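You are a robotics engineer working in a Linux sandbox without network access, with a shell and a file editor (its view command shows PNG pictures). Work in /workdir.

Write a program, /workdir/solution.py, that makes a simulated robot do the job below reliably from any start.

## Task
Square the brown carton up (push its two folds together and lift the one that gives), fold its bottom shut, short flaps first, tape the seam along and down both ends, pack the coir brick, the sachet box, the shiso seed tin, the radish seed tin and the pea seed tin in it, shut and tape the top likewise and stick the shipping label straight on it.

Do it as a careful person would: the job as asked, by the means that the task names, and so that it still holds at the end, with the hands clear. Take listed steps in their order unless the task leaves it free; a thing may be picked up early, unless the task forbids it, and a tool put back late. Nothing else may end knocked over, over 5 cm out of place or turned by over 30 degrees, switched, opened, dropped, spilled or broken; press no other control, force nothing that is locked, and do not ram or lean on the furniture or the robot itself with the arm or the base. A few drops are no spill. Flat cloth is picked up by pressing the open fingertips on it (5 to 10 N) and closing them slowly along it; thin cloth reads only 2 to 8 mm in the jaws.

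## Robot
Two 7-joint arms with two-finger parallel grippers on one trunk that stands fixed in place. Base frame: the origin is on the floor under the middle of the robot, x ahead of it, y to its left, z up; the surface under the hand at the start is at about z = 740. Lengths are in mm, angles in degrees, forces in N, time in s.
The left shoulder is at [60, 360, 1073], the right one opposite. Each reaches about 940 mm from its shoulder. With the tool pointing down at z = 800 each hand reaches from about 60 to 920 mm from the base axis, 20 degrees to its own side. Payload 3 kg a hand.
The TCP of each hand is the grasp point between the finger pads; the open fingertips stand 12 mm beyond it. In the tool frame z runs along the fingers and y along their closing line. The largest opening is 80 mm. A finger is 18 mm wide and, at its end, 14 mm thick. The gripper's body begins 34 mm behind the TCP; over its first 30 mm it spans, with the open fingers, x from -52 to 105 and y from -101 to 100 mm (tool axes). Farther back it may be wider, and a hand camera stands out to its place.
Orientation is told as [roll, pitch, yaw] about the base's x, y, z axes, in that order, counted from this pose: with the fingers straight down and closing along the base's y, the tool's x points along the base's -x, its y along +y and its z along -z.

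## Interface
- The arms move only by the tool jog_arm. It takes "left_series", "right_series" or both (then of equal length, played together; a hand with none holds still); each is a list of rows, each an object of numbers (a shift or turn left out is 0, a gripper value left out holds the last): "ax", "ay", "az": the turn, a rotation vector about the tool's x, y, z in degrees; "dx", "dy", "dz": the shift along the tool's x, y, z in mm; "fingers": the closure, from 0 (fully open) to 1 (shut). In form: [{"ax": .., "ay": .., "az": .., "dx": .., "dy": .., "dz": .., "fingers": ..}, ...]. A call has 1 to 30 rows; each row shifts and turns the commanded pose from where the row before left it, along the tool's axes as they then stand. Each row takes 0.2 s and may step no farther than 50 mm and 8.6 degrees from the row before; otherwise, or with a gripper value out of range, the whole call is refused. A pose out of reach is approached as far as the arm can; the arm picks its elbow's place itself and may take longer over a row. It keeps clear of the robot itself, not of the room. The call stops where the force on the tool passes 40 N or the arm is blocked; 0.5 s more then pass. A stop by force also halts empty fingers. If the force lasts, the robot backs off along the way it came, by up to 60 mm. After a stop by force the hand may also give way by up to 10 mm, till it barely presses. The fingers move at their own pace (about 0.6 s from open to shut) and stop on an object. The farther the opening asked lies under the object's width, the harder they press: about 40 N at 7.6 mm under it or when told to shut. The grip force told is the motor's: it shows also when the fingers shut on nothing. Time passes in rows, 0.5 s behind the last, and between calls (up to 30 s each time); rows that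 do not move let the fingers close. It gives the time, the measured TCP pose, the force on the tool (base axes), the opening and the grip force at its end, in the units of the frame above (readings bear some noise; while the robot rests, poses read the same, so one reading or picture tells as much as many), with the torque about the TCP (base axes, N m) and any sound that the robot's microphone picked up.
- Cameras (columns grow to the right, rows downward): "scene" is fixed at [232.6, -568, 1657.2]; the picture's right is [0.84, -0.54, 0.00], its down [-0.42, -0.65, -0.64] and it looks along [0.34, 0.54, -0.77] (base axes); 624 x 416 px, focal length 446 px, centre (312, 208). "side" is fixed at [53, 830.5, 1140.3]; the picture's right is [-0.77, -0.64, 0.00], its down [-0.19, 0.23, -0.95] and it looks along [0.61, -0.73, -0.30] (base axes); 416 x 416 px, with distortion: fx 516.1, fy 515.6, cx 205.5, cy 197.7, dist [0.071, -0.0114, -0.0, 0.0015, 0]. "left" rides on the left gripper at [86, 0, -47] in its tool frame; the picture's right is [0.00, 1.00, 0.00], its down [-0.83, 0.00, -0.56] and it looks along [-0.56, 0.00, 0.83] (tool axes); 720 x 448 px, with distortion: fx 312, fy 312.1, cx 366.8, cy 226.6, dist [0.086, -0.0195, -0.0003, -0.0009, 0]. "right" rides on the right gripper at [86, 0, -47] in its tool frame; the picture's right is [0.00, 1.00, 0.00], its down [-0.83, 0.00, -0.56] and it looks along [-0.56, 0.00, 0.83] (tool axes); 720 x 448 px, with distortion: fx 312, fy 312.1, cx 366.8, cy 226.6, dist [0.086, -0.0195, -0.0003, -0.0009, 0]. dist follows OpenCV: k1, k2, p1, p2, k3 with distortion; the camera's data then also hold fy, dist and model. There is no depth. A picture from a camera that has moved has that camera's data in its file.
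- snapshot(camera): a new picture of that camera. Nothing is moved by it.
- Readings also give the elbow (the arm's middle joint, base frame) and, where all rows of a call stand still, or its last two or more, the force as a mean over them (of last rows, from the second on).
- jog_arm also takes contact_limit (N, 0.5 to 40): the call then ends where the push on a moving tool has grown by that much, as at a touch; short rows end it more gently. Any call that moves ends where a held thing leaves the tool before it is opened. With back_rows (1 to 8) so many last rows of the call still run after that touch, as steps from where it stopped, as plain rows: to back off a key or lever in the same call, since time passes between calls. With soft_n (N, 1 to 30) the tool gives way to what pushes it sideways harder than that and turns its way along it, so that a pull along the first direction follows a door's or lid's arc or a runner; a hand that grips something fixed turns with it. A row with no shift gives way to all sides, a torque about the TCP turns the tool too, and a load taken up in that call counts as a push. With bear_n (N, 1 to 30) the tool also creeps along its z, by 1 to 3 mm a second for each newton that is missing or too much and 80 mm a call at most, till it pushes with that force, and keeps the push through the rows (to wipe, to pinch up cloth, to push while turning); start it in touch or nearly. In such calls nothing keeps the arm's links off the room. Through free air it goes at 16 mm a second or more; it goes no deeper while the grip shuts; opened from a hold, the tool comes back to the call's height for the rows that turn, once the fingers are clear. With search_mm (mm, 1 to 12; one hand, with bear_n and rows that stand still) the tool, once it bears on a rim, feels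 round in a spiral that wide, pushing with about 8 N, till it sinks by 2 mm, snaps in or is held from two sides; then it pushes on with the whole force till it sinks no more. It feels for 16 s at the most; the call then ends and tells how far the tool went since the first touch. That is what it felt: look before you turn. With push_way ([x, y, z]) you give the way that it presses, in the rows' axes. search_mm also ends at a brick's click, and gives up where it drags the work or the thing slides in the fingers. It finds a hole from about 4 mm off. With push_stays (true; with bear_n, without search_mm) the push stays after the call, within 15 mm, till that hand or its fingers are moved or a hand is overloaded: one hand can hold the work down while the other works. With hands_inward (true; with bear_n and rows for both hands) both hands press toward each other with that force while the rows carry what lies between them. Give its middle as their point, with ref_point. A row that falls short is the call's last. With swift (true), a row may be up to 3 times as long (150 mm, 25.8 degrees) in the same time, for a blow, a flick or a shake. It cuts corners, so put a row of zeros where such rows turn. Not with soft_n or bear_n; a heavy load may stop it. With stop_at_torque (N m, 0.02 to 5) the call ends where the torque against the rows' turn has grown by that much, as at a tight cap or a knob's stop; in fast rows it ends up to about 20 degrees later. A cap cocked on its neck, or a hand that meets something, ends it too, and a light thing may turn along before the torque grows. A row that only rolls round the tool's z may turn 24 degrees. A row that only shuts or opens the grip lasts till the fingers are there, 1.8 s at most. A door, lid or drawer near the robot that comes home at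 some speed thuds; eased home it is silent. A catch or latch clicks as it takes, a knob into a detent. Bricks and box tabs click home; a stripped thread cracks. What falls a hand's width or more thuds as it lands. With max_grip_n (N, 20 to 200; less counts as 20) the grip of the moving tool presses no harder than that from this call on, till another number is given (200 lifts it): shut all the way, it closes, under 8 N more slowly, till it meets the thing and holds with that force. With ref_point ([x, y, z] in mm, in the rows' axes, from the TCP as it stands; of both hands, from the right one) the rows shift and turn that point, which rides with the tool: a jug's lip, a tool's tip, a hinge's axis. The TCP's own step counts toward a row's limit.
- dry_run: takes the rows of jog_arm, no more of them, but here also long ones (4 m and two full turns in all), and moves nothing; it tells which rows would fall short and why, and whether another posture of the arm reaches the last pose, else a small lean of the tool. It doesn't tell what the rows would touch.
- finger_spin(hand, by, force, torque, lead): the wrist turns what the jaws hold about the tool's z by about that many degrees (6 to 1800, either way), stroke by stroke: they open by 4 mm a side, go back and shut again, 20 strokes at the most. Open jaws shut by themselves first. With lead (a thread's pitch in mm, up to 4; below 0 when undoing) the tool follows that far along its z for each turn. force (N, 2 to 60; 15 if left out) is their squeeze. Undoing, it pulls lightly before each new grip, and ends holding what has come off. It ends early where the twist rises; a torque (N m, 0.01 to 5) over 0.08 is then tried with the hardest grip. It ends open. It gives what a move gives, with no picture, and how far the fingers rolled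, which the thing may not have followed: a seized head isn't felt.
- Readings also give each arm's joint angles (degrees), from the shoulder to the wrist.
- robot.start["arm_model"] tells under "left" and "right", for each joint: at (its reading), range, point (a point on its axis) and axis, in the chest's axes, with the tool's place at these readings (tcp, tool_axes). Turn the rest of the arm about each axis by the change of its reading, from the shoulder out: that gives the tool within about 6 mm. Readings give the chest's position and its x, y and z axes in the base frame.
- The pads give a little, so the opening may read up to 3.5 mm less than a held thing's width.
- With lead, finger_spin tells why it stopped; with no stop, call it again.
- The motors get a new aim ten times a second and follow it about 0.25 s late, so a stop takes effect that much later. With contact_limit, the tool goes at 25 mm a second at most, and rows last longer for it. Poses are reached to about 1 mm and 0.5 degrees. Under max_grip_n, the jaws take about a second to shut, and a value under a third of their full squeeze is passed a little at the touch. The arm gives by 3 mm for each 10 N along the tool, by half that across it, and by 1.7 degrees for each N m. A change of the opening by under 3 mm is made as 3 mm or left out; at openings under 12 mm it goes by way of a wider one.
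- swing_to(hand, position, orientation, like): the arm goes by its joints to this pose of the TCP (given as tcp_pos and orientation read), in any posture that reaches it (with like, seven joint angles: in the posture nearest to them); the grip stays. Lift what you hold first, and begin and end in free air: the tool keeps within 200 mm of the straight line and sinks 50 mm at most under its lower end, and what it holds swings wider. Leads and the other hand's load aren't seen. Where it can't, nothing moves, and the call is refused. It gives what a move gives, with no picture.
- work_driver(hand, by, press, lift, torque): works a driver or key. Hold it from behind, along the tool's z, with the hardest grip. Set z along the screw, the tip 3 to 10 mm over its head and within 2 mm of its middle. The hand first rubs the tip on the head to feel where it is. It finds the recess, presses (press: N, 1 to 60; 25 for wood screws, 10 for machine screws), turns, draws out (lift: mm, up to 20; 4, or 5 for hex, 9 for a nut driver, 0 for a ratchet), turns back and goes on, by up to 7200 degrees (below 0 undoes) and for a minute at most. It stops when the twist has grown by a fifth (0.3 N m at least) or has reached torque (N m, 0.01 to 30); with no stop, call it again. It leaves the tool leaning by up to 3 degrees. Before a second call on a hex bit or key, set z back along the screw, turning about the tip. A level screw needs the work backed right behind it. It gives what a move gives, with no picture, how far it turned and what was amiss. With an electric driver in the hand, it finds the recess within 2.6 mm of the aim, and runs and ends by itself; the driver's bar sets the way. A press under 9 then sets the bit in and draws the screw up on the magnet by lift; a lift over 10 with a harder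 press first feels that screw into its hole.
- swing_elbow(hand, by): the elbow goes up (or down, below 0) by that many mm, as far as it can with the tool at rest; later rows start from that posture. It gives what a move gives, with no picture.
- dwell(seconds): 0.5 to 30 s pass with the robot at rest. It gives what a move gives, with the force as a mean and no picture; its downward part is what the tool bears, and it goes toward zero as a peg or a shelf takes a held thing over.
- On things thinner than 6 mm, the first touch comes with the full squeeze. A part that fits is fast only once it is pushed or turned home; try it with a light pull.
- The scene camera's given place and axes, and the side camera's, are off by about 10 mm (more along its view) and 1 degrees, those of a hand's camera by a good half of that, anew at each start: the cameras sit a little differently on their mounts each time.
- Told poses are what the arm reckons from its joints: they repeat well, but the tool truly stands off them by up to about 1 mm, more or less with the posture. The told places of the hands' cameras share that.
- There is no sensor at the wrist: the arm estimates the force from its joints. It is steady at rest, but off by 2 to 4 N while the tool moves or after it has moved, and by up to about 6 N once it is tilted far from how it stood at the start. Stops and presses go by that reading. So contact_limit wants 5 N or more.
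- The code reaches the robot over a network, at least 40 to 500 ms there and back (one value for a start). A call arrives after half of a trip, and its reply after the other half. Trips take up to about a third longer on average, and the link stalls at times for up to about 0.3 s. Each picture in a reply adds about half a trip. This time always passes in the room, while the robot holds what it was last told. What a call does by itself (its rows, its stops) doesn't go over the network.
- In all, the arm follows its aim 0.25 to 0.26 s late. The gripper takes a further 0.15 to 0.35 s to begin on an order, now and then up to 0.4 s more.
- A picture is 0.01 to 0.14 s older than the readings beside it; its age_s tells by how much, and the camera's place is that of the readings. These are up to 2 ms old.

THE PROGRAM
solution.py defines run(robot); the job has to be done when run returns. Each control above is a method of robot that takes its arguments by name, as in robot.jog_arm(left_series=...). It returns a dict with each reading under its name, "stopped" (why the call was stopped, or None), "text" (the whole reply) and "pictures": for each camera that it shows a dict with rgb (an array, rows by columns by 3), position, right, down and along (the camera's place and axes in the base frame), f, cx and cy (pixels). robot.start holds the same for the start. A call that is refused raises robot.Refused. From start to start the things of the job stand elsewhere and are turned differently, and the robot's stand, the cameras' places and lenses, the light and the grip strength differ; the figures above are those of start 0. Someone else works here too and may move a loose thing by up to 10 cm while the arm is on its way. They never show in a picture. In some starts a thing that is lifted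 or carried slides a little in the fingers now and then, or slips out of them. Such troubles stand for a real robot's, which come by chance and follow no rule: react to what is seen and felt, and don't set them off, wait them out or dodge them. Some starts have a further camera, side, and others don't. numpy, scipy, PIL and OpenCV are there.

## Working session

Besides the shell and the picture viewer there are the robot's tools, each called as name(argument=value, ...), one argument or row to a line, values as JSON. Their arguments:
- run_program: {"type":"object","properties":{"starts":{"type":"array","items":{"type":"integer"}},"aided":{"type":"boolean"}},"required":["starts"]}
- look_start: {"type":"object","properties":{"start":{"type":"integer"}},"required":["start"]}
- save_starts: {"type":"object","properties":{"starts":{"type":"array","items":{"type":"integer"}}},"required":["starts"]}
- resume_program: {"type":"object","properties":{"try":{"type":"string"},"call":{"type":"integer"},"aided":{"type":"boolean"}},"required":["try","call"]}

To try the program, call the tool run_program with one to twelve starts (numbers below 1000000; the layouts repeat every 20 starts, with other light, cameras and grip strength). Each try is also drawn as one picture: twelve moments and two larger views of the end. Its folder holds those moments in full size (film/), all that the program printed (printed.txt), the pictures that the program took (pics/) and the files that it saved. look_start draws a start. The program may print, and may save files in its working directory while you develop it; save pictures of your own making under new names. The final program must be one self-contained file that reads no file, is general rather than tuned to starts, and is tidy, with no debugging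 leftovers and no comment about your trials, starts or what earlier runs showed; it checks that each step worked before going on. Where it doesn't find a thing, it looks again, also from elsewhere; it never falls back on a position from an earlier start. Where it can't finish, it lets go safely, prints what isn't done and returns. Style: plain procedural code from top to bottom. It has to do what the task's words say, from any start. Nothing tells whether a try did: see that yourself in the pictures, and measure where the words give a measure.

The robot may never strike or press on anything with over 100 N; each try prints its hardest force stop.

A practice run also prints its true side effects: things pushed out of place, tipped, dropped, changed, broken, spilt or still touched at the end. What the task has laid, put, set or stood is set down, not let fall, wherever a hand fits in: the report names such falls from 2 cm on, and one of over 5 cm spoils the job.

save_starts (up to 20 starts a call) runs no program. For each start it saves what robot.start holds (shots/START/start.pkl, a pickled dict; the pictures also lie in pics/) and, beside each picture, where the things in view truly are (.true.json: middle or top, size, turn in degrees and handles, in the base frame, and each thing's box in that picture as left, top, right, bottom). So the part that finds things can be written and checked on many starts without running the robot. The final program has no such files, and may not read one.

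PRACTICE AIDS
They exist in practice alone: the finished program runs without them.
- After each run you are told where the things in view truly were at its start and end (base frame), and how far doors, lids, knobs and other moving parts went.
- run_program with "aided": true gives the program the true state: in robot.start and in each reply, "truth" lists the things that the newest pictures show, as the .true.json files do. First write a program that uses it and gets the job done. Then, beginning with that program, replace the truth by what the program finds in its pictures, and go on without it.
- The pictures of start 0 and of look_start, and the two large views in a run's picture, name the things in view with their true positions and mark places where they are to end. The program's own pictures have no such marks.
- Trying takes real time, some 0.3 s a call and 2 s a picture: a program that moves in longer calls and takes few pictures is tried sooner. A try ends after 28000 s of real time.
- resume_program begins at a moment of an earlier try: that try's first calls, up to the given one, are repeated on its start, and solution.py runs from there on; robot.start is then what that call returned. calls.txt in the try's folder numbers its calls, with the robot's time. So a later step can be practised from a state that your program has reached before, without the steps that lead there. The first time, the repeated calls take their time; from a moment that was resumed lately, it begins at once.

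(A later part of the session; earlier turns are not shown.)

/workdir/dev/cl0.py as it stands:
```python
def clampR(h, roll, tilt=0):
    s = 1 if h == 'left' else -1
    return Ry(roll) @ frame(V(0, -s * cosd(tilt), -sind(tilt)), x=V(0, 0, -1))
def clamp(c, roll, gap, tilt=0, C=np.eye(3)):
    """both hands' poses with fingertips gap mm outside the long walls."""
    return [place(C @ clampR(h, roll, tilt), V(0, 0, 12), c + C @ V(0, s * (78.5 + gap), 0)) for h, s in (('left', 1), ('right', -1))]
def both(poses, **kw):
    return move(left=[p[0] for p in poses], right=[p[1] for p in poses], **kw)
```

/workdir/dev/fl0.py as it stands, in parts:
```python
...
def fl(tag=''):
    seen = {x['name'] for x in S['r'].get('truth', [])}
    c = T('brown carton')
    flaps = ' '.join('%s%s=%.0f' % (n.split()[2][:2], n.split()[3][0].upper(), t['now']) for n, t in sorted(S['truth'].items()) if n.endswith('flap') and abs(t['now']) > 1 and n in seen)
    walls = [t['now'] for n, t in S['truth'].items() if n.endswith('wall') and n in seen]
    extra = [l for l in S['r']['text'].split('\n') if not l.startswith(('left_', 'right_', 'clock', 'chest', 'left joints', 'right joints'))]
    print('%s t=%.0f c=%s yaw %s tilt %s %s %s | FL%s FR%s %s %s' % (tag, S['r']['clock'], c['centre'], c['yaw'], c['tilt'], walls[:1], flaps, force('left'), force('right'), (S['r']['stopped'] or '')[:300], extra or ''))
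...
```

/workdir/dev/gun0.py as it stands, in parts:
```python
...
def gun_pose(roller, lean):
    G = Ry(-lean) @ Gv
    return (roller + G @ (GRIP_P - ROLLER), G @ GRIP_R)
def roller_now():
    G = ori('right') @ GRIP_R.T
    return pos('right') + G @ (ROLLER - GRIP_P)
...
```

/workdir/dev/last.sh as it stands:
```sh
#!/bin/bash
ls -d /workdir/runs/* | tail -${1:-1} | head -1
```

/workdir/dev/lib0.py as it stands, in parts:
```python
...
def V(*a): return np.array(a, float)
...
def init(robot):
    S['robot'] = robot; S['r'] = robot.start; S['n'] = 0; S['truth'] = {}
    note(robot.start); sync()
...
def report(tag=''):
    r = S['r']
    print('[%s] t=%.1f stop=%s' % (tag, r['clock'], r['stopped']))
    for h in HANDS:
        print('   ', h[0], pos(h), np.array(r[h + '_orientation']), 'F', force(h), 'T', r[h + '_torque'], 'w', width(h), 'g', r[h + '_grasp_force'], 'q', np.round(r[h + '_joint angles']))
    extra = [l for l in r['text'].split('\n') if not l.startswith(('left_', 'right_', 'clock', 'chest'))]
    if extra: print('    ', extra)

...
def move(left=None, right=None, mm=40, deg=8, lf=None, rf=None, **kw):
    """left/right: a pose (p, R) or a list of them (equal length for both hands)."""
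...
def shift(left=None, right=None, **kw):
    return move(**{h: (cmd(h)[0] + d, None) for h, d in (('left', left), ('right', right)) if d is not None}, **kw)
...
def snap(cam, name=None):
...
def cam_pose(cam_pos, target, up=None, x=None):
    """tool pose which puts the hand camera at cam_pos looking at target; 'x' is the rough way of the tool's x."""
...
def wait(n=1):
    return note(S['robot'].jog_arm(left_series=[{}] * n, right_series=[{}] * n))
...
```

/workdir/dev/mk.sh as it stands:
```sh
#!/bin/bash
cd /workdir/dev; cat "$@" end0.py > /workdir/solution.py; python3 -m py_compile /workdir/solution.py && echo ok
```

View /workdir/start0/pics/000_scene.png

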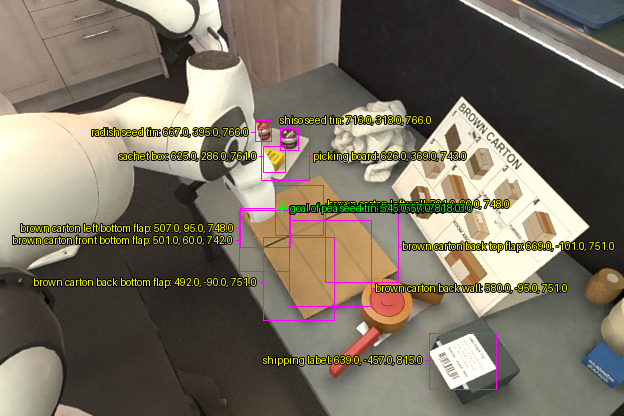

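```bash
cd /workdir; ls runs; ls runs/029_start16 runs/030_start16 runs/033_start16; cat runs/030_start16/log.txt | cut -c1-260; cat shots/16/pics/000_scene.true.json | head -c 5000
```

```text
002_start16
003_start12
004_start12
005_start12
006_start12
007_start12
008_start12
009_start16
010_start16
011_start16
012_start16
013_start16
014_start16
015_start16
015_start3
016_start16
017_start16
018_start16
019_start16
020_start16
021_start16
022_start16
023_start16
024_start16
025_start16
026_start16
027_start16
028_start16
029_start16
030_start16
031_start16
032_start16
033_start16
runs/029_start16:
c0.pkl
c0.png
calls.txt
film
film.png
g0.pkl
g0.png
log.txt
pics
printed.txt
r0.pkl
r0.png
s0.pkl
s0.png
solution.py

runs/030_start16:
calls.txt
film
film.png
l0.pkl
l0.png
log.txt
pics
printed.txt
s0.pkl
s0.png
solution.py

runs/033_start16:
c0.pkl
c0.png
c1.pkl
c1.png
c2.pkl
c2.png
c3.pkl
c3.png
c30.pkl
c30.png
c50.pkl
c50.png
calls.txt
film
film.png
l0.pkl
l0.png
l1.pkl
l1.png
l2.pkl
l2.png
log.txt
pics
printed.txt
solution.py
start t=278 c=[557.0, 167.0, 866.0] yaw -180.0 tilt 90 [87.4] baB=90 frB=90 riB=91 riT=1 | FL[ 0.2 -0.1 16.6] FR[-0.3  0.7 -1.3]  
['coir brick', 'sachet box', 'shiso seed tin', 'radish seed tin', 'pea seed tin', 'shipping label', 'red tape gun']
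near t=280 roller [681.9  91.2 864.7] F [ 0.3  1.5 -1.9] T [-0.17, 0.33, 0.03] gun [ 53.3 -16.5  28.8]  
press 0 t=283 roller [681.2  90.8 864.3] F [ 1.2  0.1 -2. ] T [-0.13, -0.06, -0.1] gun [ 53.7 -16.8  28.1]  
 t=283 c=[557.0, 167.0, 866.0] yaw -180.0 tilt 90 [87.4] baB=90 frB=90 riB=91 riT=1 | FL[ 0.  -0.2 16.9] FR[ 1.2  0.1 -2. ]  
press 2 t=285 roller [681.   90.8 864.5] F [ 1.1 -0.4 -2.4] T [-0.12, -0.26, -0.17] gun [ 53.8 -16.6  29. ]  
 t=285 c=[557.0, 167.0, 866.0] yaw -180.0 tilt 90 [87.4] baB=90 frB=90 riB=91 riT=1 | FL[ 0.   0.  16.7] FR[ 1.1 -0.4 -2.4]  
press 4 t=288 roller [678.9  90.8 864. ] F [ 2.7  0.1 -1. ] T [-0.22, -0.34, 0.07] gun [ 53.8 -18.1  28.2]  
 t=288 c=[557.0, 167.0, 866.0] yaw -180.0 tilt 90 [87.4] baB=90 frB=90 riB=91 riT=1 | FL[ 0.   0.  16.8] FR[ 2.7  0.1 -1. ]  
s -35 t=291 roller [678.8  91.  882.9] F [ 2.9  1.4 -2.6] T [-0.13, -0.2, -0.07] gun [ 53.6 -17.7  27.9]  
 t=291 c=[557.0, 167.0, 866.0] yaw -180.0 tilt 90 [87.4] baB=90 frB=90 riB=91 riT=1 | FL[-0.1 -0.1 16.9] FR[ 2.9  1.4 -2.6]  
s -15 t=294 roller [678.6  90.3 903.4] F [ 2.2  0.4 -1.3] T [-0.22, -0.17, -0.21] gun [ 53.8 -17.8  28.6]  
 t=294 c=[557.0, 167.0, 866.0] yaw -180.0 tilt 90 [87.4] baB=90 frB=90 riB=91 riT=1 | FL[-0.1  0.  17. ] FR[ 2.2  0.4 -1.3]  
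s 0 t=297 roller [676.8  91.2 918.7] F [ 1.5 -0.4 -1.5] T [0.03, -0.01, -0.06] gun [ 54.  -17.8  28.1]  
 t=297 c=[557.0, 167.0, 866.0] yaw -180.0 tilt 90 [87.4] baB=90 frB=90 riB=91 riT=1 | FL[ 0.   0.2 16.8] FR[ 1.5 -0.4 -1.5]  
s 10 t=300 roller [673.5  91.  924.6] F [ 1.2 -0.2 -1.9] T [-0.01, 0.15, 0.02] gun [ 53.8 -17.6  27.9]  
 t=300 c=[557.0, 167.0, 866.0] yaw -180.0 tilt 90 [87.4] baB=90 frB=90 riB=91 riT=1 | FL[ 0.1  0.  16.8] FR[ 1.2 -0.2 -1.9]  
s 19 t=302 roller [670.   90.7 928.1] F [ 2.2 -0.1  0.6] T [0.11, -0.11, -0.07] gun [ 53.6 -17.3  28.3]  
 t=302 c=[557.0, 167.0, 866.0] yaw -180.0 tilt 90 [87.4] baB=90 frB=90 riB=91 riT=1 | FL[-0.1 -0.3 16.8] FR[ 2.2 -0.1  0.6]  
s 35 t=305 roller [648.6  90.8 929.6] F [0.8 0.2 6. ] T [0.0, 0.41, 0.02] gun [ 53.8 -17.   29.2]  
 t=305 c=[557.0, 167.0, 866.0] yaw -180.0 tilt 90 [87.4] baB=90 frB=90 riB=91 riT=1 | FL[ 0.6 -0.4 16.8] FR[0.8 0.2 6. ]  
s 60 t=309 roller [624.4  90.6 929.8] F [1.3 0.8 6. ] T [-0.36, 0.35, 0.1] gun [ 53.5 -17.6  28.1]  
 t=309 c=[557.0, 167.0, 866.0] yaw -180.0 tilt 90 [87.4] baB=90 frB=90 riB=91 riT=1 | FL[ 0.7 -0.3 16.6] FR[1.3 0.8 6. ]  
['coir brick', 'sachet box', 'shiso seed tin', 'radish seed tin', 'pea seed tin', 'shipping label', 'red tape gun']
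left off t=312 c=[557.0, 167.0, 866.0] yaw -180.0 tilt 90 [87.4] baB=90 frB=90 riB=91 riT=1 | FL[ 1.6 -0.5  0.4] FR[-0.8  0.   6.4]  
 t=316 c=[557.0, 167.0, 866.0] yaw -180.0 tilt 90 [87.4] baB=90 frB=90 riB=91 | FL[ 0.  -1.2  0.1] FR[-0.1  1.   5.8]  
['coir brick', 'sachet box', 'shiso seed tin', 'radish seed tin', 'pea seed tin', 'shipping label', 'red tape gun', 'picking board', 'white t-shirt']
[] t=316.5 stop=None
    l [673.4 280.5 924.8] [-179.6   72.8  -98.7] F [ 0.  -1.2  0.1] T [0.21, -0.13, 0.43] w 64.0 g 0.1 q [-162.  -68.  136.   87.  119.  143.   44.]
    r [ 658.1   90.3 1132.3] [  1.5 -64.1  88.4] F [-0.1  1.   5.8] T [-0.28, 0.45, -0.26] w 21.9 g 20.3 q [-27.  50.  76.  98.  15.  30. -76.]
     ["left joints allow a turn about the tool's z of: [270.0, -70.0]"]
{"time_s": 0.0, "things": [{"name": "brown carton", "centre": [560.0, 105.0, 742.0], "size": [220.0, 101.0, 4.0], "yaw": -90.0, "tilt": 0, "foot_top_z": [740.0, 743.0]}, {"name": "coir brick", "centre": [514.0, 429.0, 763.0], "size": [52.0, 100.0, 34.0], "yaw": 44.0, "tilt": 0, "foot_top_z": [746.0, 780.0], "box": [56, 136, 113, 164]}, {"name": "brown carton inside", "top": [515.0, 105.0, 818.0], "size": [208.0, 138.0], "yaw": -90.0}, {"name": "sachet box", "centre": [606.0, 323.0, 761.0], "size": [48.0, 85.0, 30.0], "yaw": 37.0, "tilt": 0, "foot_top_z": [746.0, 776.0], "box": [128, 138, 175, 163]}, {"name": "shiso seed tin", "centre": [691.0, 368.0, 766.0], "size": [54.0, 54.0, 40.0], "yaw": 33.0, "tilt": 0, "foot_top_z": [746.0, 786.0], "box": [156, 111, 182, 137]}, {"name": "radish seed tin", "centre": [631.0, 438.0, 766.0], "size": [54.0, 54.0, 40.0], "yaw": 43.0, "tilt": 0, "foot_top_z": [746.0, 786.0], "box": [114, 111, 142, 139]}, {"name": "pea seed tin", "centre": [571.0, 507.0, 766.0], "size":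 [54.0, 54.0, 40.0], "yaw": 53.0, "tilt": 0, "foot_top_z": [746.0, 786.0], "box": [72, 111, 101, 137]}, {"name": "shipping label", "centre": [622.0, -400.0, 815.0], "size": [76.0, 100.0, 0.0], "yaw": -90.0, "tilt": 0, "foot_top_z": [814.0, 816.0], "box": [431, 264, 509, 330]}, {"name": "brown carton back bottom flap", "centre": [471.0, -45.0, 751.0], "handles": [[441.0, -80.0, 751.0]], "moves": "turns", "axis": [0.0, -1.0, 0.0], "pivot": [509.0, -45.0, 751.0], "now": 0.0, "shut_open": [90.0, 0.0], "box": [170, 231, 292, 317]}, {"name": "brown carton right bottom flap", "centre": [475.0, -80.0, 744.0], "handles": [[445.0, -56.0, 744.0]], "moves": "turns", "axis": [0.0, 1.0, -0.03], "pivot": [513.0, -80.0, 744.0], "now": -0.0, "shut_open": [90.0, 0.0], "box": [200, 275, 293, 317]}, {"name": "brown carton back wall", "centre": [560.0, -45.0, 751.0], "moves": "turns", "axis": [-1.0, 0.0, 0.0], "pivot": [560.0, -155.0, 749.0], "now": 178.0, "shut_open": [90.0, 0.0], "box": [201, 202, 333, 289]}, {"name": "brown carton right wall", "centre": [560.0, -80.0, 744.0], "moves": "turns", "axis": [-1.0, 0.0, 0.0], "pivot": [560.0, -5.0, 743.0], "now": 2.0, "shut_open": [90.0, 0.0], "box": [295, 258, 331, 290]}, {"name": "picking board", "centre": [595.0, 406.0, 743.0], "size": [190.0, 280.0, 6.0], "yaw": 41.0, "tilt": 0, "foot_top_z": [740.0, 746.0], "box": [48, 122, 193, 172]}, {"name": "brown carton back top flap", "centre": [649.0, -45.0, 751.0], "handles": [[679.0, -45.0, 751.0]], "moves": "turns", "axis": [0.0, 1.0, 0.0], "pivot": [611.0, -45.0, 751.0], "now": 0.0, "shut_open": [90.0, 0.0], "box": [243, 185, 357, 254]}, {"name": "brown carton right top flap", "centre": [645.0, -80.0, 744.0], "handles": [[675.0, -80.0, 744.0]], "moves": "turns", "axis": [0.0, -1.0, 0.03], "pivot":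 [607.0, -80.0, 744.0], "now": -0.0, "shut_open": [90.0, 0.0], "box": [332, 234, 355, 254]}, {"name": "brown carton front bottom flap", "centre": [471.0, 105.0, 742.0], "handles": [[441.0, 141.0, 742.0]], "moves": "turns", "axis": [0.0, 1.0, 0.0], "pivot": [509.0, 105.0, 742.0], "now": 0.0, "shut_open": [90.0, 0.0], "box": [118, 219, 200, 275]}]}
```

```bash
cd /workdir; ls runs/00*_start12 runs/009_start16 | head -120; cat dev/mont.py; cat dev/kin.py
```

```text
runs/003_start12:
a0.pkl
a0.png
a15.pkl
a15.png
a30.pkl
a30.png
a45.pkl
a45.png
a58.pkl
a58.png
a8.pkl
a8.png
b1.pkl
b1.png
b2.pkl
b2.png
calls.txt
film
film.png
l1.pkl
l1.png
pics
printed.txt
r1.pkl
r1.png
side1.pkl
side1.png
solution.py

runs/004_start12:
a0.pkl
a0.png
b1.pkl
b1.png
b2.pkl
b2.png
calls.txt
film
film.png
l1.pkl
l1.png
pics
printed.txt
r0.pkl
r0.png
r1.pkl
r1.png
side1.pkl
side1.png
solution.py

runs/005_start12:
calls.txt
film
film.png
log.txt
pics
printed.txt
r-10_-10.pkl
r-10_-10.png
r0_0.pkl
r0_0.png
r10_-10.pkl
r10_-10.png
r10_10.pkl
r10_10.png
solution.py

runs/006_start12:
calls.txt
film
film.png
l0_0.pkl
l0_0.png
l20_-15.pkl
l20_-15.png
log.txt
pics
printed.txt
r0_0.pkl
r0_0.png
r20_-15.pkl
r20_-15.png
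solution.py

runs/007_start12:
calls.txt
film
film.png
h0.pkl
h0.png
h0p.pkl
h1.pkl
h1.png
h1p.pkl
h2.pkl
h2.png
h2p.pkl
log.txt
pics
printed.txt
solution.py

runs/008_start12:
a0.pkl
a0.png
b2.pkl
b2.png
calls.txt
film
film.png
l1.pkl
l1.png
log.txt
pics
printed.txt
r1.pkl
r1.png
side1.pkl
#!/usr/bin/env python3
import sys,cv2,numpy as np,glob,os
# usage: mont.py cols scale [r] files...
cols=int(sys.argv[1]); sc=float(sys.argv[2]); fs=sys.argv[3:]
rot=False
if fs[0]=='r': rot=True; fs=fs[1:]
ims=[]
for f in fs:
    im=cv2.imread(f)
    if im is None: print('missing',f); continue
    if rot and im.shape[1]==720: im=im[::-1,::-1].copy()
    im=cv2.resize(im,None,fx=sc,fy=sc,interpolation=cv2.INTER_CUBIC if sc>1 else cv2.INTER_AREA)
    cv2.putText(im,os.path.basename(f)[:-4],(4,14),0,0.5,(0,255,255),1)
    ims.append(im)
H=max(i.shape[0] for i in ims); W=max(i.shape[1] for i in ims)
ims=[cv2.copyMakeBorder(i,0,H-i.shape[0],0,W-i.shape[1],0) for i in ims]
while len(ims)%cols: ims.append(np.zeros_like(ims[0]))
cv2.imwrite('/tmp/m.png',np.vstack([np.hstack(ims[i:i+cols]) for i in range(0,len(ims),cols)]))
import numpy as np, pickle
from scipy.spatial.transform import Rotation as Rot
from scipy.optimize import least_squares
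np.set_printoptions(precision=0, suppress=True, linewidth=200)
_s = pickle.load(open('/workdir/shots/0/start.pkl', 'rb'))
M = _s['arm_model']; CH = np.array([0, 0, 1073.])
exec(open('/workdir/dev/lib0.py').read().split('def init')[0])
np.set_printoptions(precision=0)
def cosd(a): return np.cos(np.radians(a))
def sind(a): return np.sin(np.radians(a))
def place(R, on_tool, at): return (np.array(at, float) - R @ np.array(on_tool, float), R)
def fk(h, q, joints=False):
    m = M[h]; R = np.eye(3); t = np.zeros(3); pts = []; axes = []
    for i in range(7):
        a = np.array(m['axis'][i]); p = np.array(m['point'][i]); a = a / np.linalg.norm(a)
        pts.append(R @ p + t + CH); axes.append(R @ a)
        Ri = Rot.from_rotvec(a * np.radians(q[i] - m['at'][i])).as_matrix()
        t = t + R @ (p - Ri @ p); R = R @ Ri
    out = (R @ np.array(m['tcp']) + t + CH, R @ np.array(m['tool_axes']).T)
    return (out, pts, axes) if joints else out
RNG = np.array(M['left']['range']); MID = np.array([0, 0, 0, 110, 0, 60, -45.])
def ik(h, pose, q0, pull=0.02, it=60):
    q = np.array(q0, float)
    for k in range(it):
        (p, R), pts, axes = fk(h, q, True)
        e = np.concatenate([(pose[0] - p) / 300, Rot.from_matrix(pose[1] @ R.T).as_rotvec()])
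        J = np.array([np.concatenate([np.cross(a, p - c) / 300, a]) for a, c in zip(axes, pts)]).T
        Jp = J.T @ np.linalg.inv(J @ J.T + 1e-4 * np.eye(6))
        u = (q - RNG.mean(1)) / (RNG[:, 1] - RNG[:, 0]) * 2
        g = -pull * (np.radians(q - MID) * np.array([.3, .3, 1, 0, .1, 0, 0]) + 20 * u ** 9) * (k < it - 8)
        dq = Jp @ e + (np.eye(7) - Jp @ J) @ g
        q = np.clip(q + np.degrees(np.clip(dq, -.3, .3)), RNG[:, 0], RNG[:, 1])
    p, R = fk(h, q)
    return q, np.linalg.norm(p - pose[0]) + 5 * np.degrees(np.linalg.norm(Rot.from_matrix(pose[1] @ R.T).as_rotvec()))
def between(a, b, t):
    return (a[0] + (b[0] - a[0]) * t, a[1] @ Rot.from_rotvec(Rot.from_matrix(a[1].T @ b[1]).as_rotvec() * t).as_matrix())
def track(h, poses, q0=None, show=True, tag=''):
    q = np.array(M['left']['at']) if q0 is None else q0
    cur = fk(h, q); out = []
    for pose in poses:
        ang = np.degrees(np.linalg.norm(Rot.from_matrix(cur[1].T @ pose[1]).as_rotvec()))
        n = max(1, int(max(ang / 15, np.linalg.norm(pose[0] - cur[0]) / 80)))
        for k in range(1, n + 1): q, e = ik(h, between(cur, pose, k / n), q, it=14 if k < n else 30)
        cur = pose; out.append((q, e))
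        if show:
            pts = fk(h, q, True)[1]
            print(tag, h[0], q, 'err %.0f' % e, 'margin %.0f' % np.minimum(q - RNG[:, 0], RNG[:, 1] - q).min(), 'elbow', pts[3], 'wrist', pts[4])
    return out
```

```bash
cd /workdir; cat dev/vis.py; cat dev/top2.py
```

```text
import numpy as np, cv2
from scipy.spatial.transform import Rotation as Rot
from scipy.optimize import least_squares

def camera_of(pic, fix=None):
    axes = np.column_stack([pic['right'], pic['down'], pic['along']])
    u, _, vt = np.linalg.svd(axes); axes = u @ vt
    place = np.array(pic['position'], float)
    if fix is None: fix = pic.get('fix', np.zeros(6))
    return place + axes @ fix[:3], axes @ Rot.from_rotvec(np.radians(fix[3:])).as_matrix()

def project(pic, P):
    place, axes = camera_of(pic)
    d = (np.asarray(P, float) - place) @ axes
    z = np.where(d[..., 2] > 1, d[..., 2], np.nan)
    x, y = d[..., 0] / z, d[..., 1] / z
    if pic.get('dist') is not None:
        k1, k2, p1, p2, k3 = pic['dist']
        r = x * x + y * y
        r = np.where(r < 3, r, np.nan)
        s = 1 + r * (k1 + r * (k2 + r * k3))
        x, y = x * s + 2 * p1 * x * y + p2 * (r + 2 * x * x), y * s + p1 * (r + 2 * y * y) + 2 * p2 * x * y
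    return np.nan_to_num(np.stack([x * pic['f'] + pic['cx'], y * pic.get('fy', pic['f']) + pic['cy']], -1), nan=-999)

def rays(pic, uv):
    K = np.array([[pic['f'], 0, pic['cx']], [0, pic.get('fy', pic['f']), pic['cy']], [0, 0, 1]])
    n = cv2.undistortPointsIter(np.asarray(uv, float).reshape(-1, 1, 2), K, pic.get('dist'), None, None, (3, 20, 1e-6)).reshape(-1, 2)
    place, axes = camera_of(pic)
    d = np.column_stack([n, np.ones(len(n))]) @ axes.T
    return place, d / np.linalg.norm(d, axis=1)[:, None]

def on_plane(pic, uv, z):
    o, d = rays(pic, uv)
    return o + d * ((z - o[2]) / d[:, 2])[:, None]

def finger_mask(pic):
    h, w = pic['rgb'].shape[:2]
    m = np.full((h, w), 255, np.uint8)
    cv2.fillPoly(m, [np.array([[60, 448], [150, 335], [265, 320], [265, 448]]), np.array([[470, 448], [470, 320], [590, 335], [680, 448]])], 0)
    return m

def plan_view(pic, z, centre, half, res):
    a = np.arange(-half, half, res)
    X, Y = np.meshgrid(centre[0] - a, centre[1] - a, indexing='ij')
    uv = project(pic, np.stack([X, Y, np.full_like(X, z)], -1)).astype(np.float32)
    return cv2.remap(pic['rgb'], uv[..., 0], uv[..., 1], cv2.INTER_CUBIC), cv2.remap(finger_mask(pic), uv[..., 0], uv[..., 1], cv2.INTER_NEAREST)

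def calibrate(pics, centre, z=775, verbose=False):
    sift = cv2.SIFT_create(contrastThreshold=0.02, enable_precise_upscale=True)
    feats = []
    half, res = 330, 0.8
    for pic in pics:
        pic['fix'] = np.zeros(6)
        im, mask = plan_view(pic, z, centre, half, res)
        kp, des = sift.detectAndCompute(cv2.cvtColor(im, cv2.COLOR_RGB2GRAY), cv2.erode(mask, np.ones((15, 15))))
        keep = [i for i, k in enumerate(kp) if k.size < 14]
        pt = np.array([kp[i].pt for i in keep])
        P = np.column_stack([centre[0] + half - pt[:, 1] * res, centre[1] + half - pt[:, 0] * res, np.full(len(pt), z)])
        place, axes = camera_of(pic)
        d = (P - place) @ axes
        feats.append((P, d / np.linalg.norm(d, axis=1)[:, None], des[keep]))
    pairs = []
    for i in range(len(pics)):
        for j in range(i):
            near = (np.linalg.norm(feats[i][0][:, None] - feats[j][0][None], axis=2) < 60).astype(np.uint8)
            m = [a[0] for a in cv2.BFMatcher().knnMatch(feats[i][2], feats[j][2], k=2, mask=near) if len(a) == 2 and a[0].distance < min(0.7 * a[1].distance, 230)]
            if m: pairs.append((i, j, feats[i][1][[a.queryIdx for a in m]], feats[j][1][[a.trainIdx for a in m]]))
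    def errors(fix):
        cams = [camera_of(p, fix) for p in pics]
        out = []
        for i, j, a, b in pairs:
            a, b = a @ cams[i][1].T, b @ cams[j][1].T
            base = cams[i][0] - cams[j][0]
            spread = np.hypot(np.linalg.norm(np.cross(base, a), axis=1), np.linalg.norm(np.cross(base, b), axis=1))
            out.append(np.cross(a, b) @ base / spread * pics[i]['f'])
        return np.concatenate(out)
    fix = np.zeros(6)
    prior = np.array([5, 5, 7, .6, .6, .6])
    for scale in (10, 6, 3, 2, 1, 1, 0.6, 0.6):
        weight = 1 / (1 + (errors(fix) / scale) ** 2)
        fix = least_squares(lambda f: np.concatenate([errors(f) * weight, f / prior * 2]), fix).x
    e = errors(fix)
    if verbose: print('n', len(e), 'inl', (abs(e) < 1).sum(), 'med', np.median(abs(e)).round(2), 'before', np.median(abs(errors(np.zeros(6)))).round(2), 'fix', fix.round(2), [len(p[2]) for p in pairs])
    for p in pics: p['fix'] = fix
    return fix
import numpy as np,cv2,pickle,json,sys
from top import project
def tv(p,z,o,a,x0,x1,y0,y1,res):
    X,Y=np.meshgrid(np.arange(x1,x0,-res),np.arange(y1,y0,-res),indexing='ij')
    c,s=np.cos(a),np.sin(a)
    uv=np.nan_to_num(project(p,np.stack([o[0]+c*X-s*Y,o[1]+s*X+c*Y,X*0+z],-1)),nan=-9).astype(np.float32)
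    return cv2.remap(p['rgb'],uv[...,0],uv[...,1],cv2.INTER_LINEAR)
ims=[]
for i in range(20):
    s=pickle.load(open(f'../shots/{i}/start.pkl','rb'))
    tt={}
    for cam in ('scene','left','right','side'):
        try:
            d=json.load(open(f'../shots/{i}/pics/000_{cam}.true.json'))
        except FileNotFoundError: continue
        for t in (d if isinstance(d,list) else d['things']): tt[t['name']]=t
    c=tt.get('brown carton',dict(centre=[500,50,742],yaw=-90)); a=0
    print(i,c['centre'],c['yaw']+90, [ (n[:5],np.round([np.cos(a)*(tt[n]['centre'][0]-c['centre'][0])+np.sin(a)*(tt[n]['centre'][1]-c['centre'][1]),-np.sin(a)*(tt[n]['centre'][0]-c['centre'][0])+np.cos(a)*(tt[n]['centre'][1]-c['centre'][1])]).astype(int).tolist(),round(tt[n]['yaw'])) for n in ('red tape gun','picking board','shipping label') if n in tt])
    res=3
    im=tv(s['pictures']['scene'],741,c['centre'],a,-300,500,-600,450,res)[:,:,::-1].copy()
    for x in range(-200,500,100): cv2.line(im,(0,int((500-x)/res)),(350,int((500-x)/res)),(0,255,255) if x else (0,0,255),1) if x in (-200,0,200) else None
    cv2.line(im,(150,0),(150,300),(0,0,255))
    cv2.putText(im,str(i),(5,20),0,.7,(0,255,0),2)
    ims.append(im)
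cv2.imwrite('/tmp/m.png',np.vstack([np.hstack(ims[i:i+4]) for i in range(0,20,4)]))
```

```bash
cd /workdir; grep -n "" runs/029_start16/calls.txt | tail -32 | cut -c1-150; cat > dev/e25.py <<'EOF'
def run(robot):
    init(robot); snap('scene'); fl('start'); report()
    o = V(554, 90, 0)
    move(right=gun_pose(o + V(-60, -250, 900), 0), mm=30, deg=6); wait(2)
    r = roller_now()
    shift(left=V(0, 100, 100))
    move(left=cam_pose(r + V(0, 190, 60), r + V(0, 0, 40), x=[0, 0, 1])); snap('left', 'l0'); report()
    move(left=cam_pose(r + V(0, 110, 10), r + V(0, 0, 10), x=[0, 0, 1])); snap('left', 'l1'); report()
EOF
cd dev; ./mk.sh lib0.py cl0.py fl0.py gun0.py e25.py; ./mont.py 2 1 ../runs/007_start12/h0.png ../runs/007_start12/h1.png ../runs/007_start12/h2.png ../runs/005_start12/r0_0.png
```

```text
134:134 227.1 s snapshot
135:135 228.8 s jog_arm
136:136 229.2 s snapshot
137:137 232.6 s jog_arm
138:138 235.9 s jog_arm
139:139 237.9 s jog_arm
140:140 239.7 s jog_arm
141:141 241.7 s jog_arm
142:142 243.0 s jog_arm
143:143 243.4 s snapshot
144:144 245.1 s jog_arm
145:145 249.0 s jog_arm
146:146 254.2 s jog_arm
147:147 255.7 s jog_arm
148:148 256.0 s snapshot
149:149 256.5 s snapshot
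150:150 258.4 s jog_arm
151:151 260.8 s jog_arm
152:152 262.1 s jog_arm
153:153 263.8 s jog_arm
154:154 265.1 s jog_arm
155:155 266.4 s jog_arm
156:156 267.6 s jog_arm
157:157 268.7 s jog_arm
158:158 270.0 s jog_arm
159:159 271.1 s jog_arm
160:160 272.4 s jog_arm
161:161 276.8 s jog_arm
162:162 278.2 s jog_arm
163:163 278.6 s snapshot
164:164 279.0 s snapshot
165:165 279.6 s snapshot
ok
```

View /tmp/m.png

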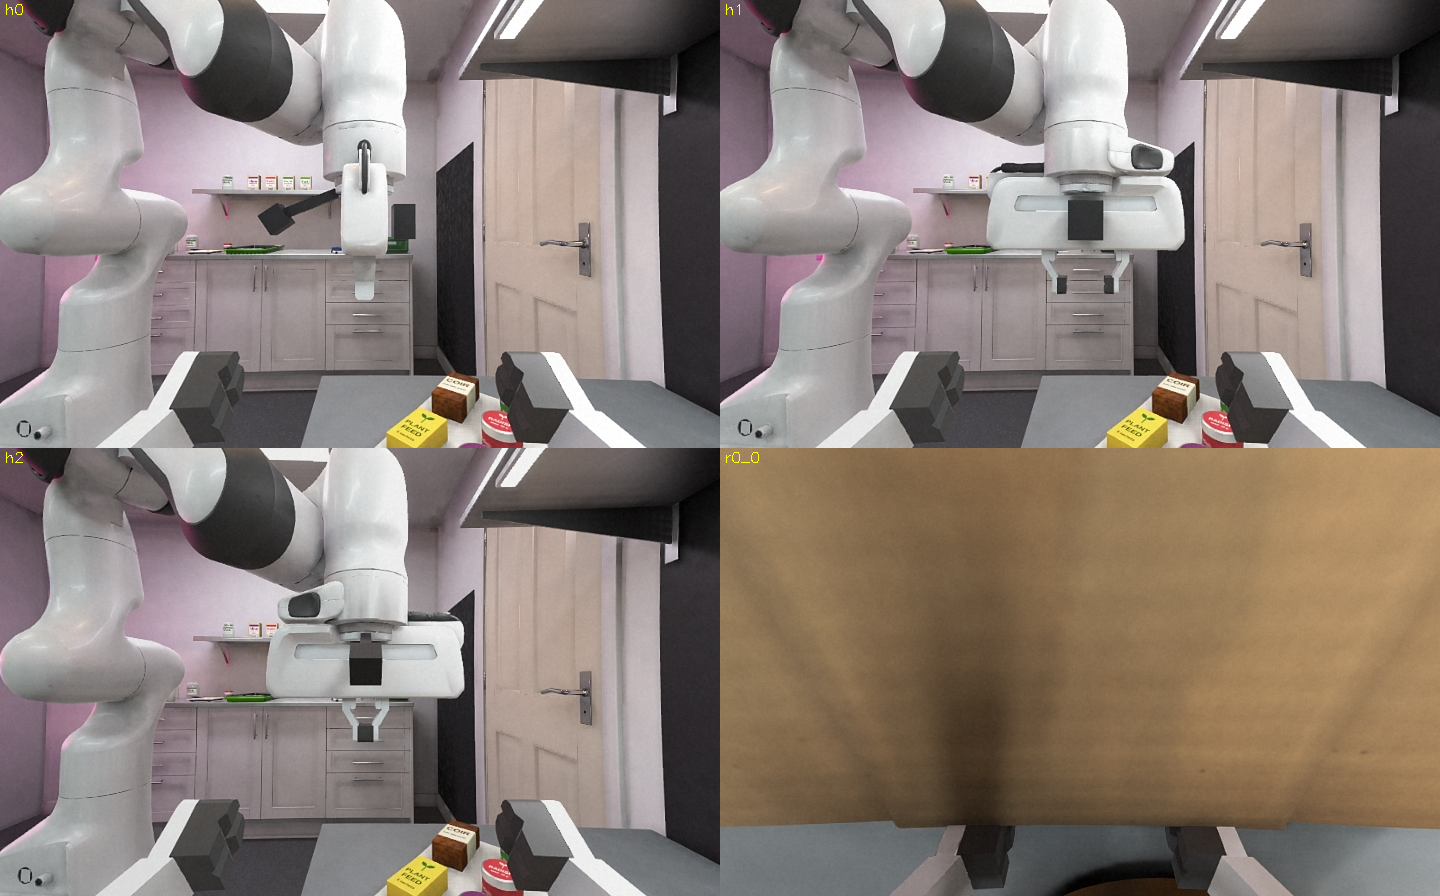

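resume_program(
  try="029_start16",
  call=147,
  aided=true,
)

```text
start 16: the program ran to its end; ended at 268 s after 9 calls; force stops 1, the hardest at 55 N; side effects: kit carton front bottom is still touched; kit gun is still touched; picture: runs/034_start16/film.png
truly, at the start (base frame, mm): brown carton middle [560.0, 105.0, 742.0], turned -90.0 degrees; coir brick middle [514.0, 429.0, 763.0], turned 44.0 degrees; brown carton inside top [515.0, 105.0, 818.0], turned -90.0 degrees; sachet box middle [606.0, 323.0, 761.0], turned 37.0 degrees; shiso seed tin middle [691.0, 368.0, 766.0], turned 33.0 degrees; radish seed tin middle [631.0, 438.0, 766.0], turned 43.0 degrees; pea seed tin middle [571.0, 507.0, 766.0], turned 53.0 degrees; shipping label middle [622.0, -400.0, 815.0], turned -90.0 degrees; brown carton back bottom flap middle [471.0, -45.0, 751.0], turned to 0.0 degrees (shut 90.0, open 0.0); brown carton right bottom flap middle [475.0, -80.0, 744.0], turned to -0.0 degrees (shut 90.0, open 0.0); brown carton back wall middle [560.0, -45.0, 751.0], turned to 178.0 degrees (shut 90.0, open 0.0); brown carton right wall middle [560.0, -80.0, 744.0], turned to 2.0 degrees (shut 90.0, open 0.0); picking board middle [595.0, 406.0, 743.0], turned 41.0 degrees; brown carton back top flap middle [649.0, -45.0, 751.0], turned to 0.0 degrees (shut 90.0, open 0.0); brown carton right top flap middle [645.0, -80.0, 744.0], turned to -0.0 degrees (shut 90.0, open 0.0); brown carton front bottom flap middle [471.0, 105.0, 742.0], turned to 0.0 degrees (shut 90.0, open 0.0)
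truly, at the end (base frame, mm): coir brick middle [514.0, 429.0, 763.0], turned 44.0 degrees; sachet box middle [606.0, 323.0, 761.0], turned 37.0 degrees; shiso seed tin middle [691.0, 368.0, 766.0], turned 33.0 degrees; radish seed tin middle [631.0, 438.0, 766.0], turned 43.0 degrees; pea seed tin middle [571.0, 507.0, 766.0], turned 53.0 degrees; shipping label middle [622.0, -400.0, 815.0], turned -90.0 degrees; brown carton back bottom flap middle [552.0, -1.0, 946.0], turned to 40.0 degrees (shut 90.0, open 0.0); brown carton right bottom flap middle [472.0, 42.0, 912.0], turned to 91.3 degrees (shut 90.0, open 0.0); red tape gun middle [543.0, -157.0, 1043.0], turned 99.0 degrees; brown carton front bottom flap middle [540.0, 89.0, 917.0], turned to 90.3 degrees (shut 90.0, open 0.0); brown carton right wall middle [434.0, 37.0, 866.0], turned to 90.1 degrees (shut 90.0, open 0.0); brown carton back wall middle [555.0, -25.0, 866.0], turned to 89.9 degrees (shut 90.0, open 0.0); brown carton right top flap middle [435.0, 38.0, 781.0], turned to 1.4 degrees (shut 90.0, open 0.0); brown carton back top flap middle [554.0, -19.0, 777.0], turned to 9.3 degrees (shut 90.0, open 0.0); label feeder middle [655.0, -400.0, 777.0], turned -90.0 degrees
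truly, parts that move: brown carton back bottom flap turns from 90 (shut) to 0 (open) degrees: 0 at the start, 0 to 43 on the way, 40 at the end; brown carton right bottom flap turns from 90 (shut) to 0 (open) degrees: -0 at the start, -0 to 91.5 on the way, 91.3 at the end; brown carton back wall turns from 90 (shut) to 0 (open) degrees: 178 at the start, 89.9 to 178 on the way, 89.9 at the end; brown carton right wall turns from 90 (shut) to 0 (open) degrees: 2 at the start, 2 to 90.1 on the way, 90.1 at the end; brown carton back top flap turns from 90 (shut) to 0 (open) degrees: 0 at the start, 0 to 9.3 on the way, 9.3 at the end; brown carton right top flap turns from 90 (shut) to 0 (open) degrees: -0 at the start, -0 to 1.4 on the way, 1.4 at the end; brown carton front bottom flap turns from 90 (shut) to 0 (open) degrees: 0 at the start, 0 to 90.3 on the way, 90.3 at the end; brown carton front top flap turns from 90 (shut) to 0 (open) degrees: 0.7 at the start, -4.5 to 0.7 on the way, -4.5 at the end
```

```bash
cd /workdir/dev; d=$(./last.sh); cut -c1-250 $d/log.txt; ./mont.py 1 1.6 $d/l0.png $d/l1.png
```

```text
start t=256 c=[557.0, 167.0, 866.0] yaw -180.0 tilt 90 [87.4] baB=43 frB=44 riB=92 riT=1 | FL[1.2 0.4 0.2] FR[-1.4  0.5 -2.3]  
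[] t=255.7 stop=None
    l [ 475.3   89.4 1010.9] [  0.2 -19.9   0. ] F [1.2 0.4 0.2] T [0.25, 0.19, 0.15] w 64.0 g 0.1 q [-107.   13.  141.  144.  -35.   34.   62.]
    r [ 737.2 -160.  1163.3] [ -0.3 -63.8  90.5] F [-1.4  0.5 -2.3] T [-0.05, 0.27, -0.23] w 21.9 g 20.0 q [-50.  52.  78.  90.  14.  57. -84.]
     ["left joints allow a turn about the tool's z of: [290.0, -60.0]", "right joints allow a turn about the tool's z of: [220.0, -160.0]"]
STOPPED stopped in row 16 (left hand): the force on the tool passed its limit at 55 N (the readings are from after the stop); the commanded pose is now the measured one
[] t=265.8 stop=stopped in row 16 (left hand): the force on the tool passed its limit at 55 N (the readings are from after the stop); the commanded pose is now the measured one
    l [492.4   6.4 969.7] [-72.3  66.7  -0.9] F [2.5 0.1 6. ] T [0.47, -0.28, 0.05] w 64.0 g 0.0 q [-52.  66.  78. 131.  35.  36.  35.]
    r [ 525.2 -159.1 1103.4] [  0.3 -64.2  89.8] F [-0.8  1.1 -1.8] T [-0.15, 0.37, -0.1] w 21.9 g 19.7 q [-89.  50. 105. 140.  23.  37. -92.]
     ["left joints allow a turn about the tool's z of: [280.0, -100.0]", 'stops so far: 1, the hardest at 55 N', 'stopped in row 16 (left hand): the force on the tool passed its limit at 55 N (the readings are from after the stop); the commanded pose
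     {'centre': [537.0, 130.0, 866.0], 'size': [220.0, 101.0, 4.0], 'yaw': -173.0, 'tilt': 90}
    inside {'top': [546.0, 54.0, 911.0], 'size': [208.0, 138.0], 'yaw': -173.0}
    back bottom flap {'centre': [552.0, 0.0, 947.0], 'axis': [-0.99, -0.12, 0.0], 'pivot': [555.0, -23.0, 917.0], 'now': 38.0}
    right bottom flap {'centre': [473.0, 44.0, 912.0], 'axis': [-0.11, 0.99, 0.0], 'pivot': [435.0, 40.0, 913.0], 'now': 91.3}
    front bottom flap {'centre': [542.0, 92.0, 918.0], 'axis': [0.99, 0.12, 0.0], 'pivot': [537.0, 130.0, 917.0], 'now': 88.0}
    right wall {'centre': [435.0, 40.0, 866.0], 'axis': [0.0, 0.0, 1.0], 'pivot': [428.0, 115.0, 866.0], 'now': 89.4}
    back wall {'centre': [555.0, -23.0, 866.0], 'axis': [0.0, 0.0, 1.0], 'pivot': [445.0, -34.0, 866.0], 'now': 90.6}
    left bottom flap {'centre': [619.0, 63.0, 912.0], 'axis': [0.11, -0.99, 0.0], 'pivot': [657.0, 67.0, 913.0], 'now': 90.6}
    right top flap {'centre': [436.0, 40.0, 781.0], 'axis': [0.11, -0.99, 0.0], 'pivot': [435.0, 40.0, 819.0], 'now': 1.4}
    back top flap {'centre': [554.0, -17.0, 777.0], 'axis': [0.99, 0.12, 0.0], 'pivot': [554.0, -23.0, 815.0], 'now': 8.0}
missing /workdir/runs/034_start16/l0.png
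missing /workdir/runs/034_start16/l1.png[ WARN:0@0.007] global loadsave.cpp:275 findDecoder imread_('/workdir/runs/034_start16/l0.png'): can't open/read file: check file path/integrity
[ WARN:0@0.007] global loadsave.cpp:275 findDecoder imread_('/workdir/runs/034_start16/l1.png'): can't open/read file: check file path/integrity
Traceback (most recent call last):
  File "/workdir/dev/./mont.py", line 15, in <module>
    H=max(i.shape[0] for i in ims); W=max(i.shape[1] for i in ims)
ValueError: max() iterable argument is empty
```

View /tmp/m.png

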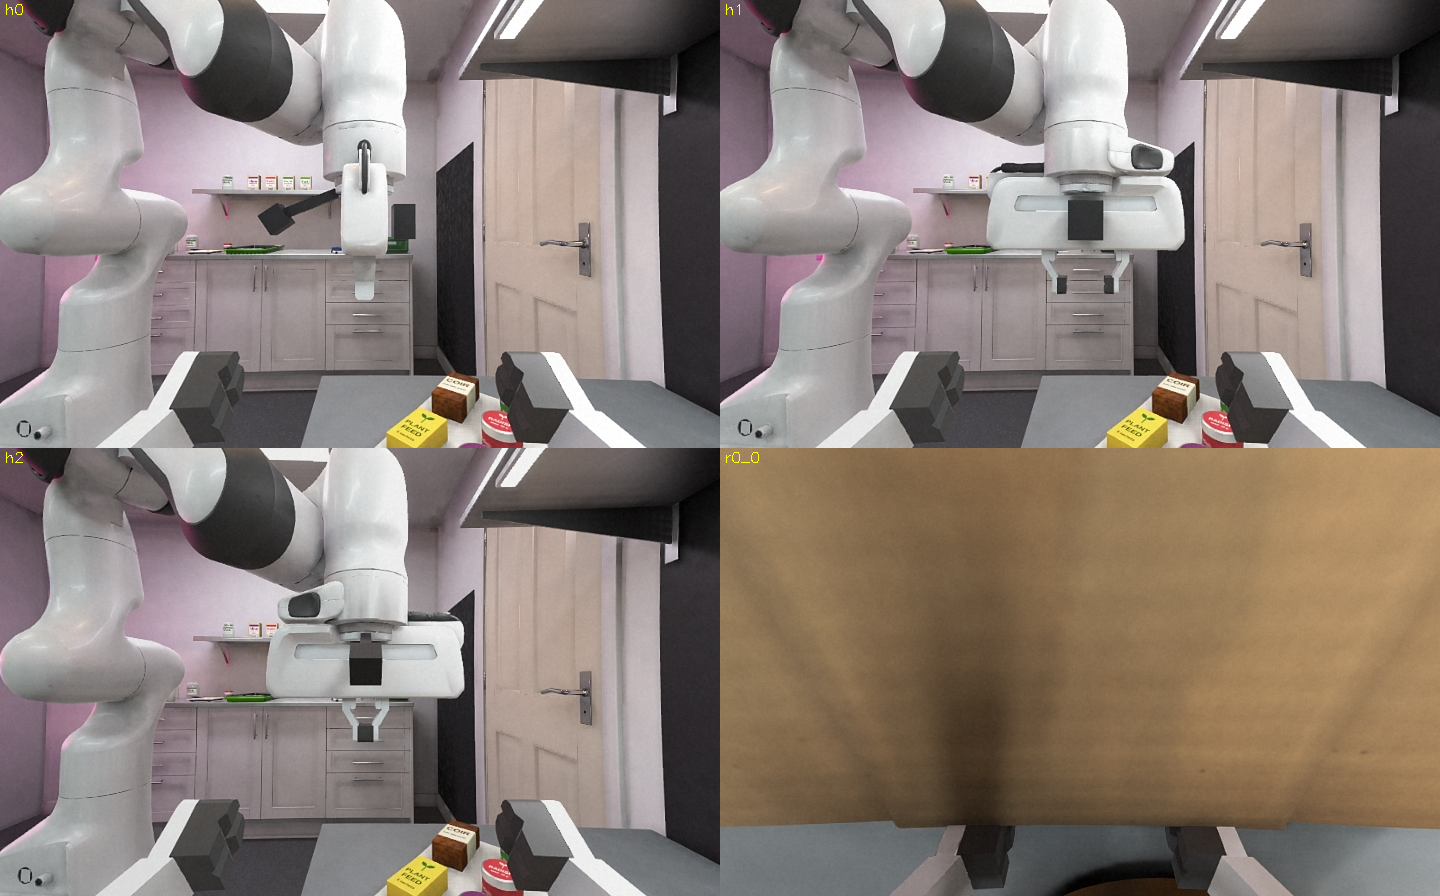

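```bash
cd /workdir; cat > dev/e25.py <<'EOF'
def run(robot):
    init(robot); snap('scene'); fl('start'); report()
    o = V(554, 90, 0)
    move(right=gun_pose(o + V(0, -250, 1100), 0), mm=30, deg=6); wait(2)
    r = roller_now()
    shift(left=V(0, 100, 150))
    move(left=cam_pose(r + V(0, 230, 60), r + V(0, 0, 60), x=[0, 0, 1])); snap('left', 'l0'); report()
    move(left=cam_pose(r + V(10, 140, 10), r + V(10, 0, 10), x=[0, 0, 1])); snap('left', 'l1'); report()
EOF
cd dev; ./mk.sh lib0.py cl0.py fl0.py gun0.py e25.py
```

```text
ok
```

resume_program(
  try="029_start16",
  call=147,
  aided=true,
)

```text
start 16: the program ran to its end; ended at 271 s after 11 calls; force stops 0; side effects: kit gun is still touched; kit carton front bottom is still touched; picture: runs/035_start16/film.png
truly, at the start (base frame, mm): brown carton middle [560.0, 105.0, 742.0], turned -90.0 degrees; coir brick middle [514.0, 429.0, 763.0], turned 44.0 degrees; brown carton inside top [515.0, 105.0, 818.0], turned -90.0 degrees; sachet box middle [606.0, 323.0, 761.0], turned 37.0 degrees; shiso seed tin middle [691.0, 368.0, 766.0], turned 33.0 degrees; radish seed tin middle [631.0, 438.0, 766.0], turned 43.0 degrees; pea seed tin middle [571.0, 507.0, 766.0], turned 53.0 degrees; shipping label middle [622.0, -400.0, 815.0], turned -90.0 degrees; brown carton back bottom flap middle [471.0, -45.0, 751.0], turned to 0.0 degrees (shut 90.0, open 0.0); brown carton right bottom flap middle [475.0, -80.0, 744.0], turned to -0.0 degrees (shut 90.0, open 0.0); brown carton back wall middle [560.0, -45.0, 751.0], turned to 178.0 degrees (shut 90.0, open 0.0); brown carton right wall middle [560.0, -80.0, 744.0], turned to 2.0 degrees (shut 90.0, open 0.0); picking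 board middle [595.0, 406.0, 743.0], turned 41.0 degrees; brown carton back top flap middle [649.0, -45.0, 751.0], turned to 0.0 degrees (shut 90.0, open 0.0); brown carton right top flap middle [645.0, -80.0, 744.0], turned to -0.0 degrees (shut 90.0, open 0.0); brown carton front bottom flap middle [471.0, 105.0, 742.0], turned to 0.0 degrees (shut 90.0, open 0.0)
truly, at the end (base frame, mm): coir brick middle [514.0, 429.0, 763.0], turned 44.0 degrees; sachet box middle [606.0, 323.0, 761.0], turned 37.0 degrees; shiso seed tin middle [691.0, 368.0, 766.0], turned 33.0 degrees; radish seed tin middle [631.0, 438.0, 766.0], turned 43.0 degrees; pea seed tin middle [571.0, 507.0, 766.0], turned 53.0 degrees; shipping label middle [622.0, -400.0, 815.0], turned -90.0 degrees; red tape gun middle [602.0, -156.0, 1243.0], turned 100.0 degrees; brown carton back bottom flap middle [556.0, -3.0, 944.0], turned to 42.9 degrees (shut 90.0, open 0.0); brown carton right bottom flap middle [485.0, 45.0, 910.0], turned to 91.5 degrees (shut 90.0, open 0.0); brown carton front bottom flap middle [562.0, 89.0, 929.0], turned to 66.5 degrees (shut 90.0, open 0.0); brown carton back wall middle [556.0, -31.0, 866.0], turned to 92.6 degrees (shut 90.0, open 0.0); brown carton left bottom flap middle [633.0, 49.0, 911.0], turned to 90.5 degrees (shut 90.0, open 0.0); carton leaflet middle [885.0, -190.0, 873.0], turned -90.0 degrees
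truly, parts that move: brown carton back bottom flap turns from 90 (shut) to 0 (open) degrees: 0 at the start, 0 to 43 on the way, 42.9 at the end; brown carton right bottom flap turns from 90 (shut) to 0 (open) degrees: -0 at the start, -0 to 91.5 on the way, 91.5 at the end; brown carton back wall turns from 90 (shut) to 0 (open) degrees: 178 at the start, 92.6 to 178 on the way, 92.6 at the end; brown carton right wall turns from 90 (shut) to 0 (open) degrees: 2 at the start, 2 to 87.4 on the way, 87.4 at the end; brown carton back top flap turns from 90 (shut) to 0 (open) degrees: 0 at the start, 0 to 0.9 on the way, 0.9 at the end; brown carton right top flap turns from 90 (shut) to 0 (open) degrees: -0 at the start, -0.5 to 1.3 on the way, -0.5 at the end; brown carton front bottom flap turns from 90 (shut) to 0 (open) degrees: 0 at the start, 0 to 66.9 on the way, 66.5 at the end; brown carton left bottom flap turns from 90 (shut) to 0 (open) degrees: 90.5 at the start, 90.5 to 90.5 on the way, 90.5 at the end
```

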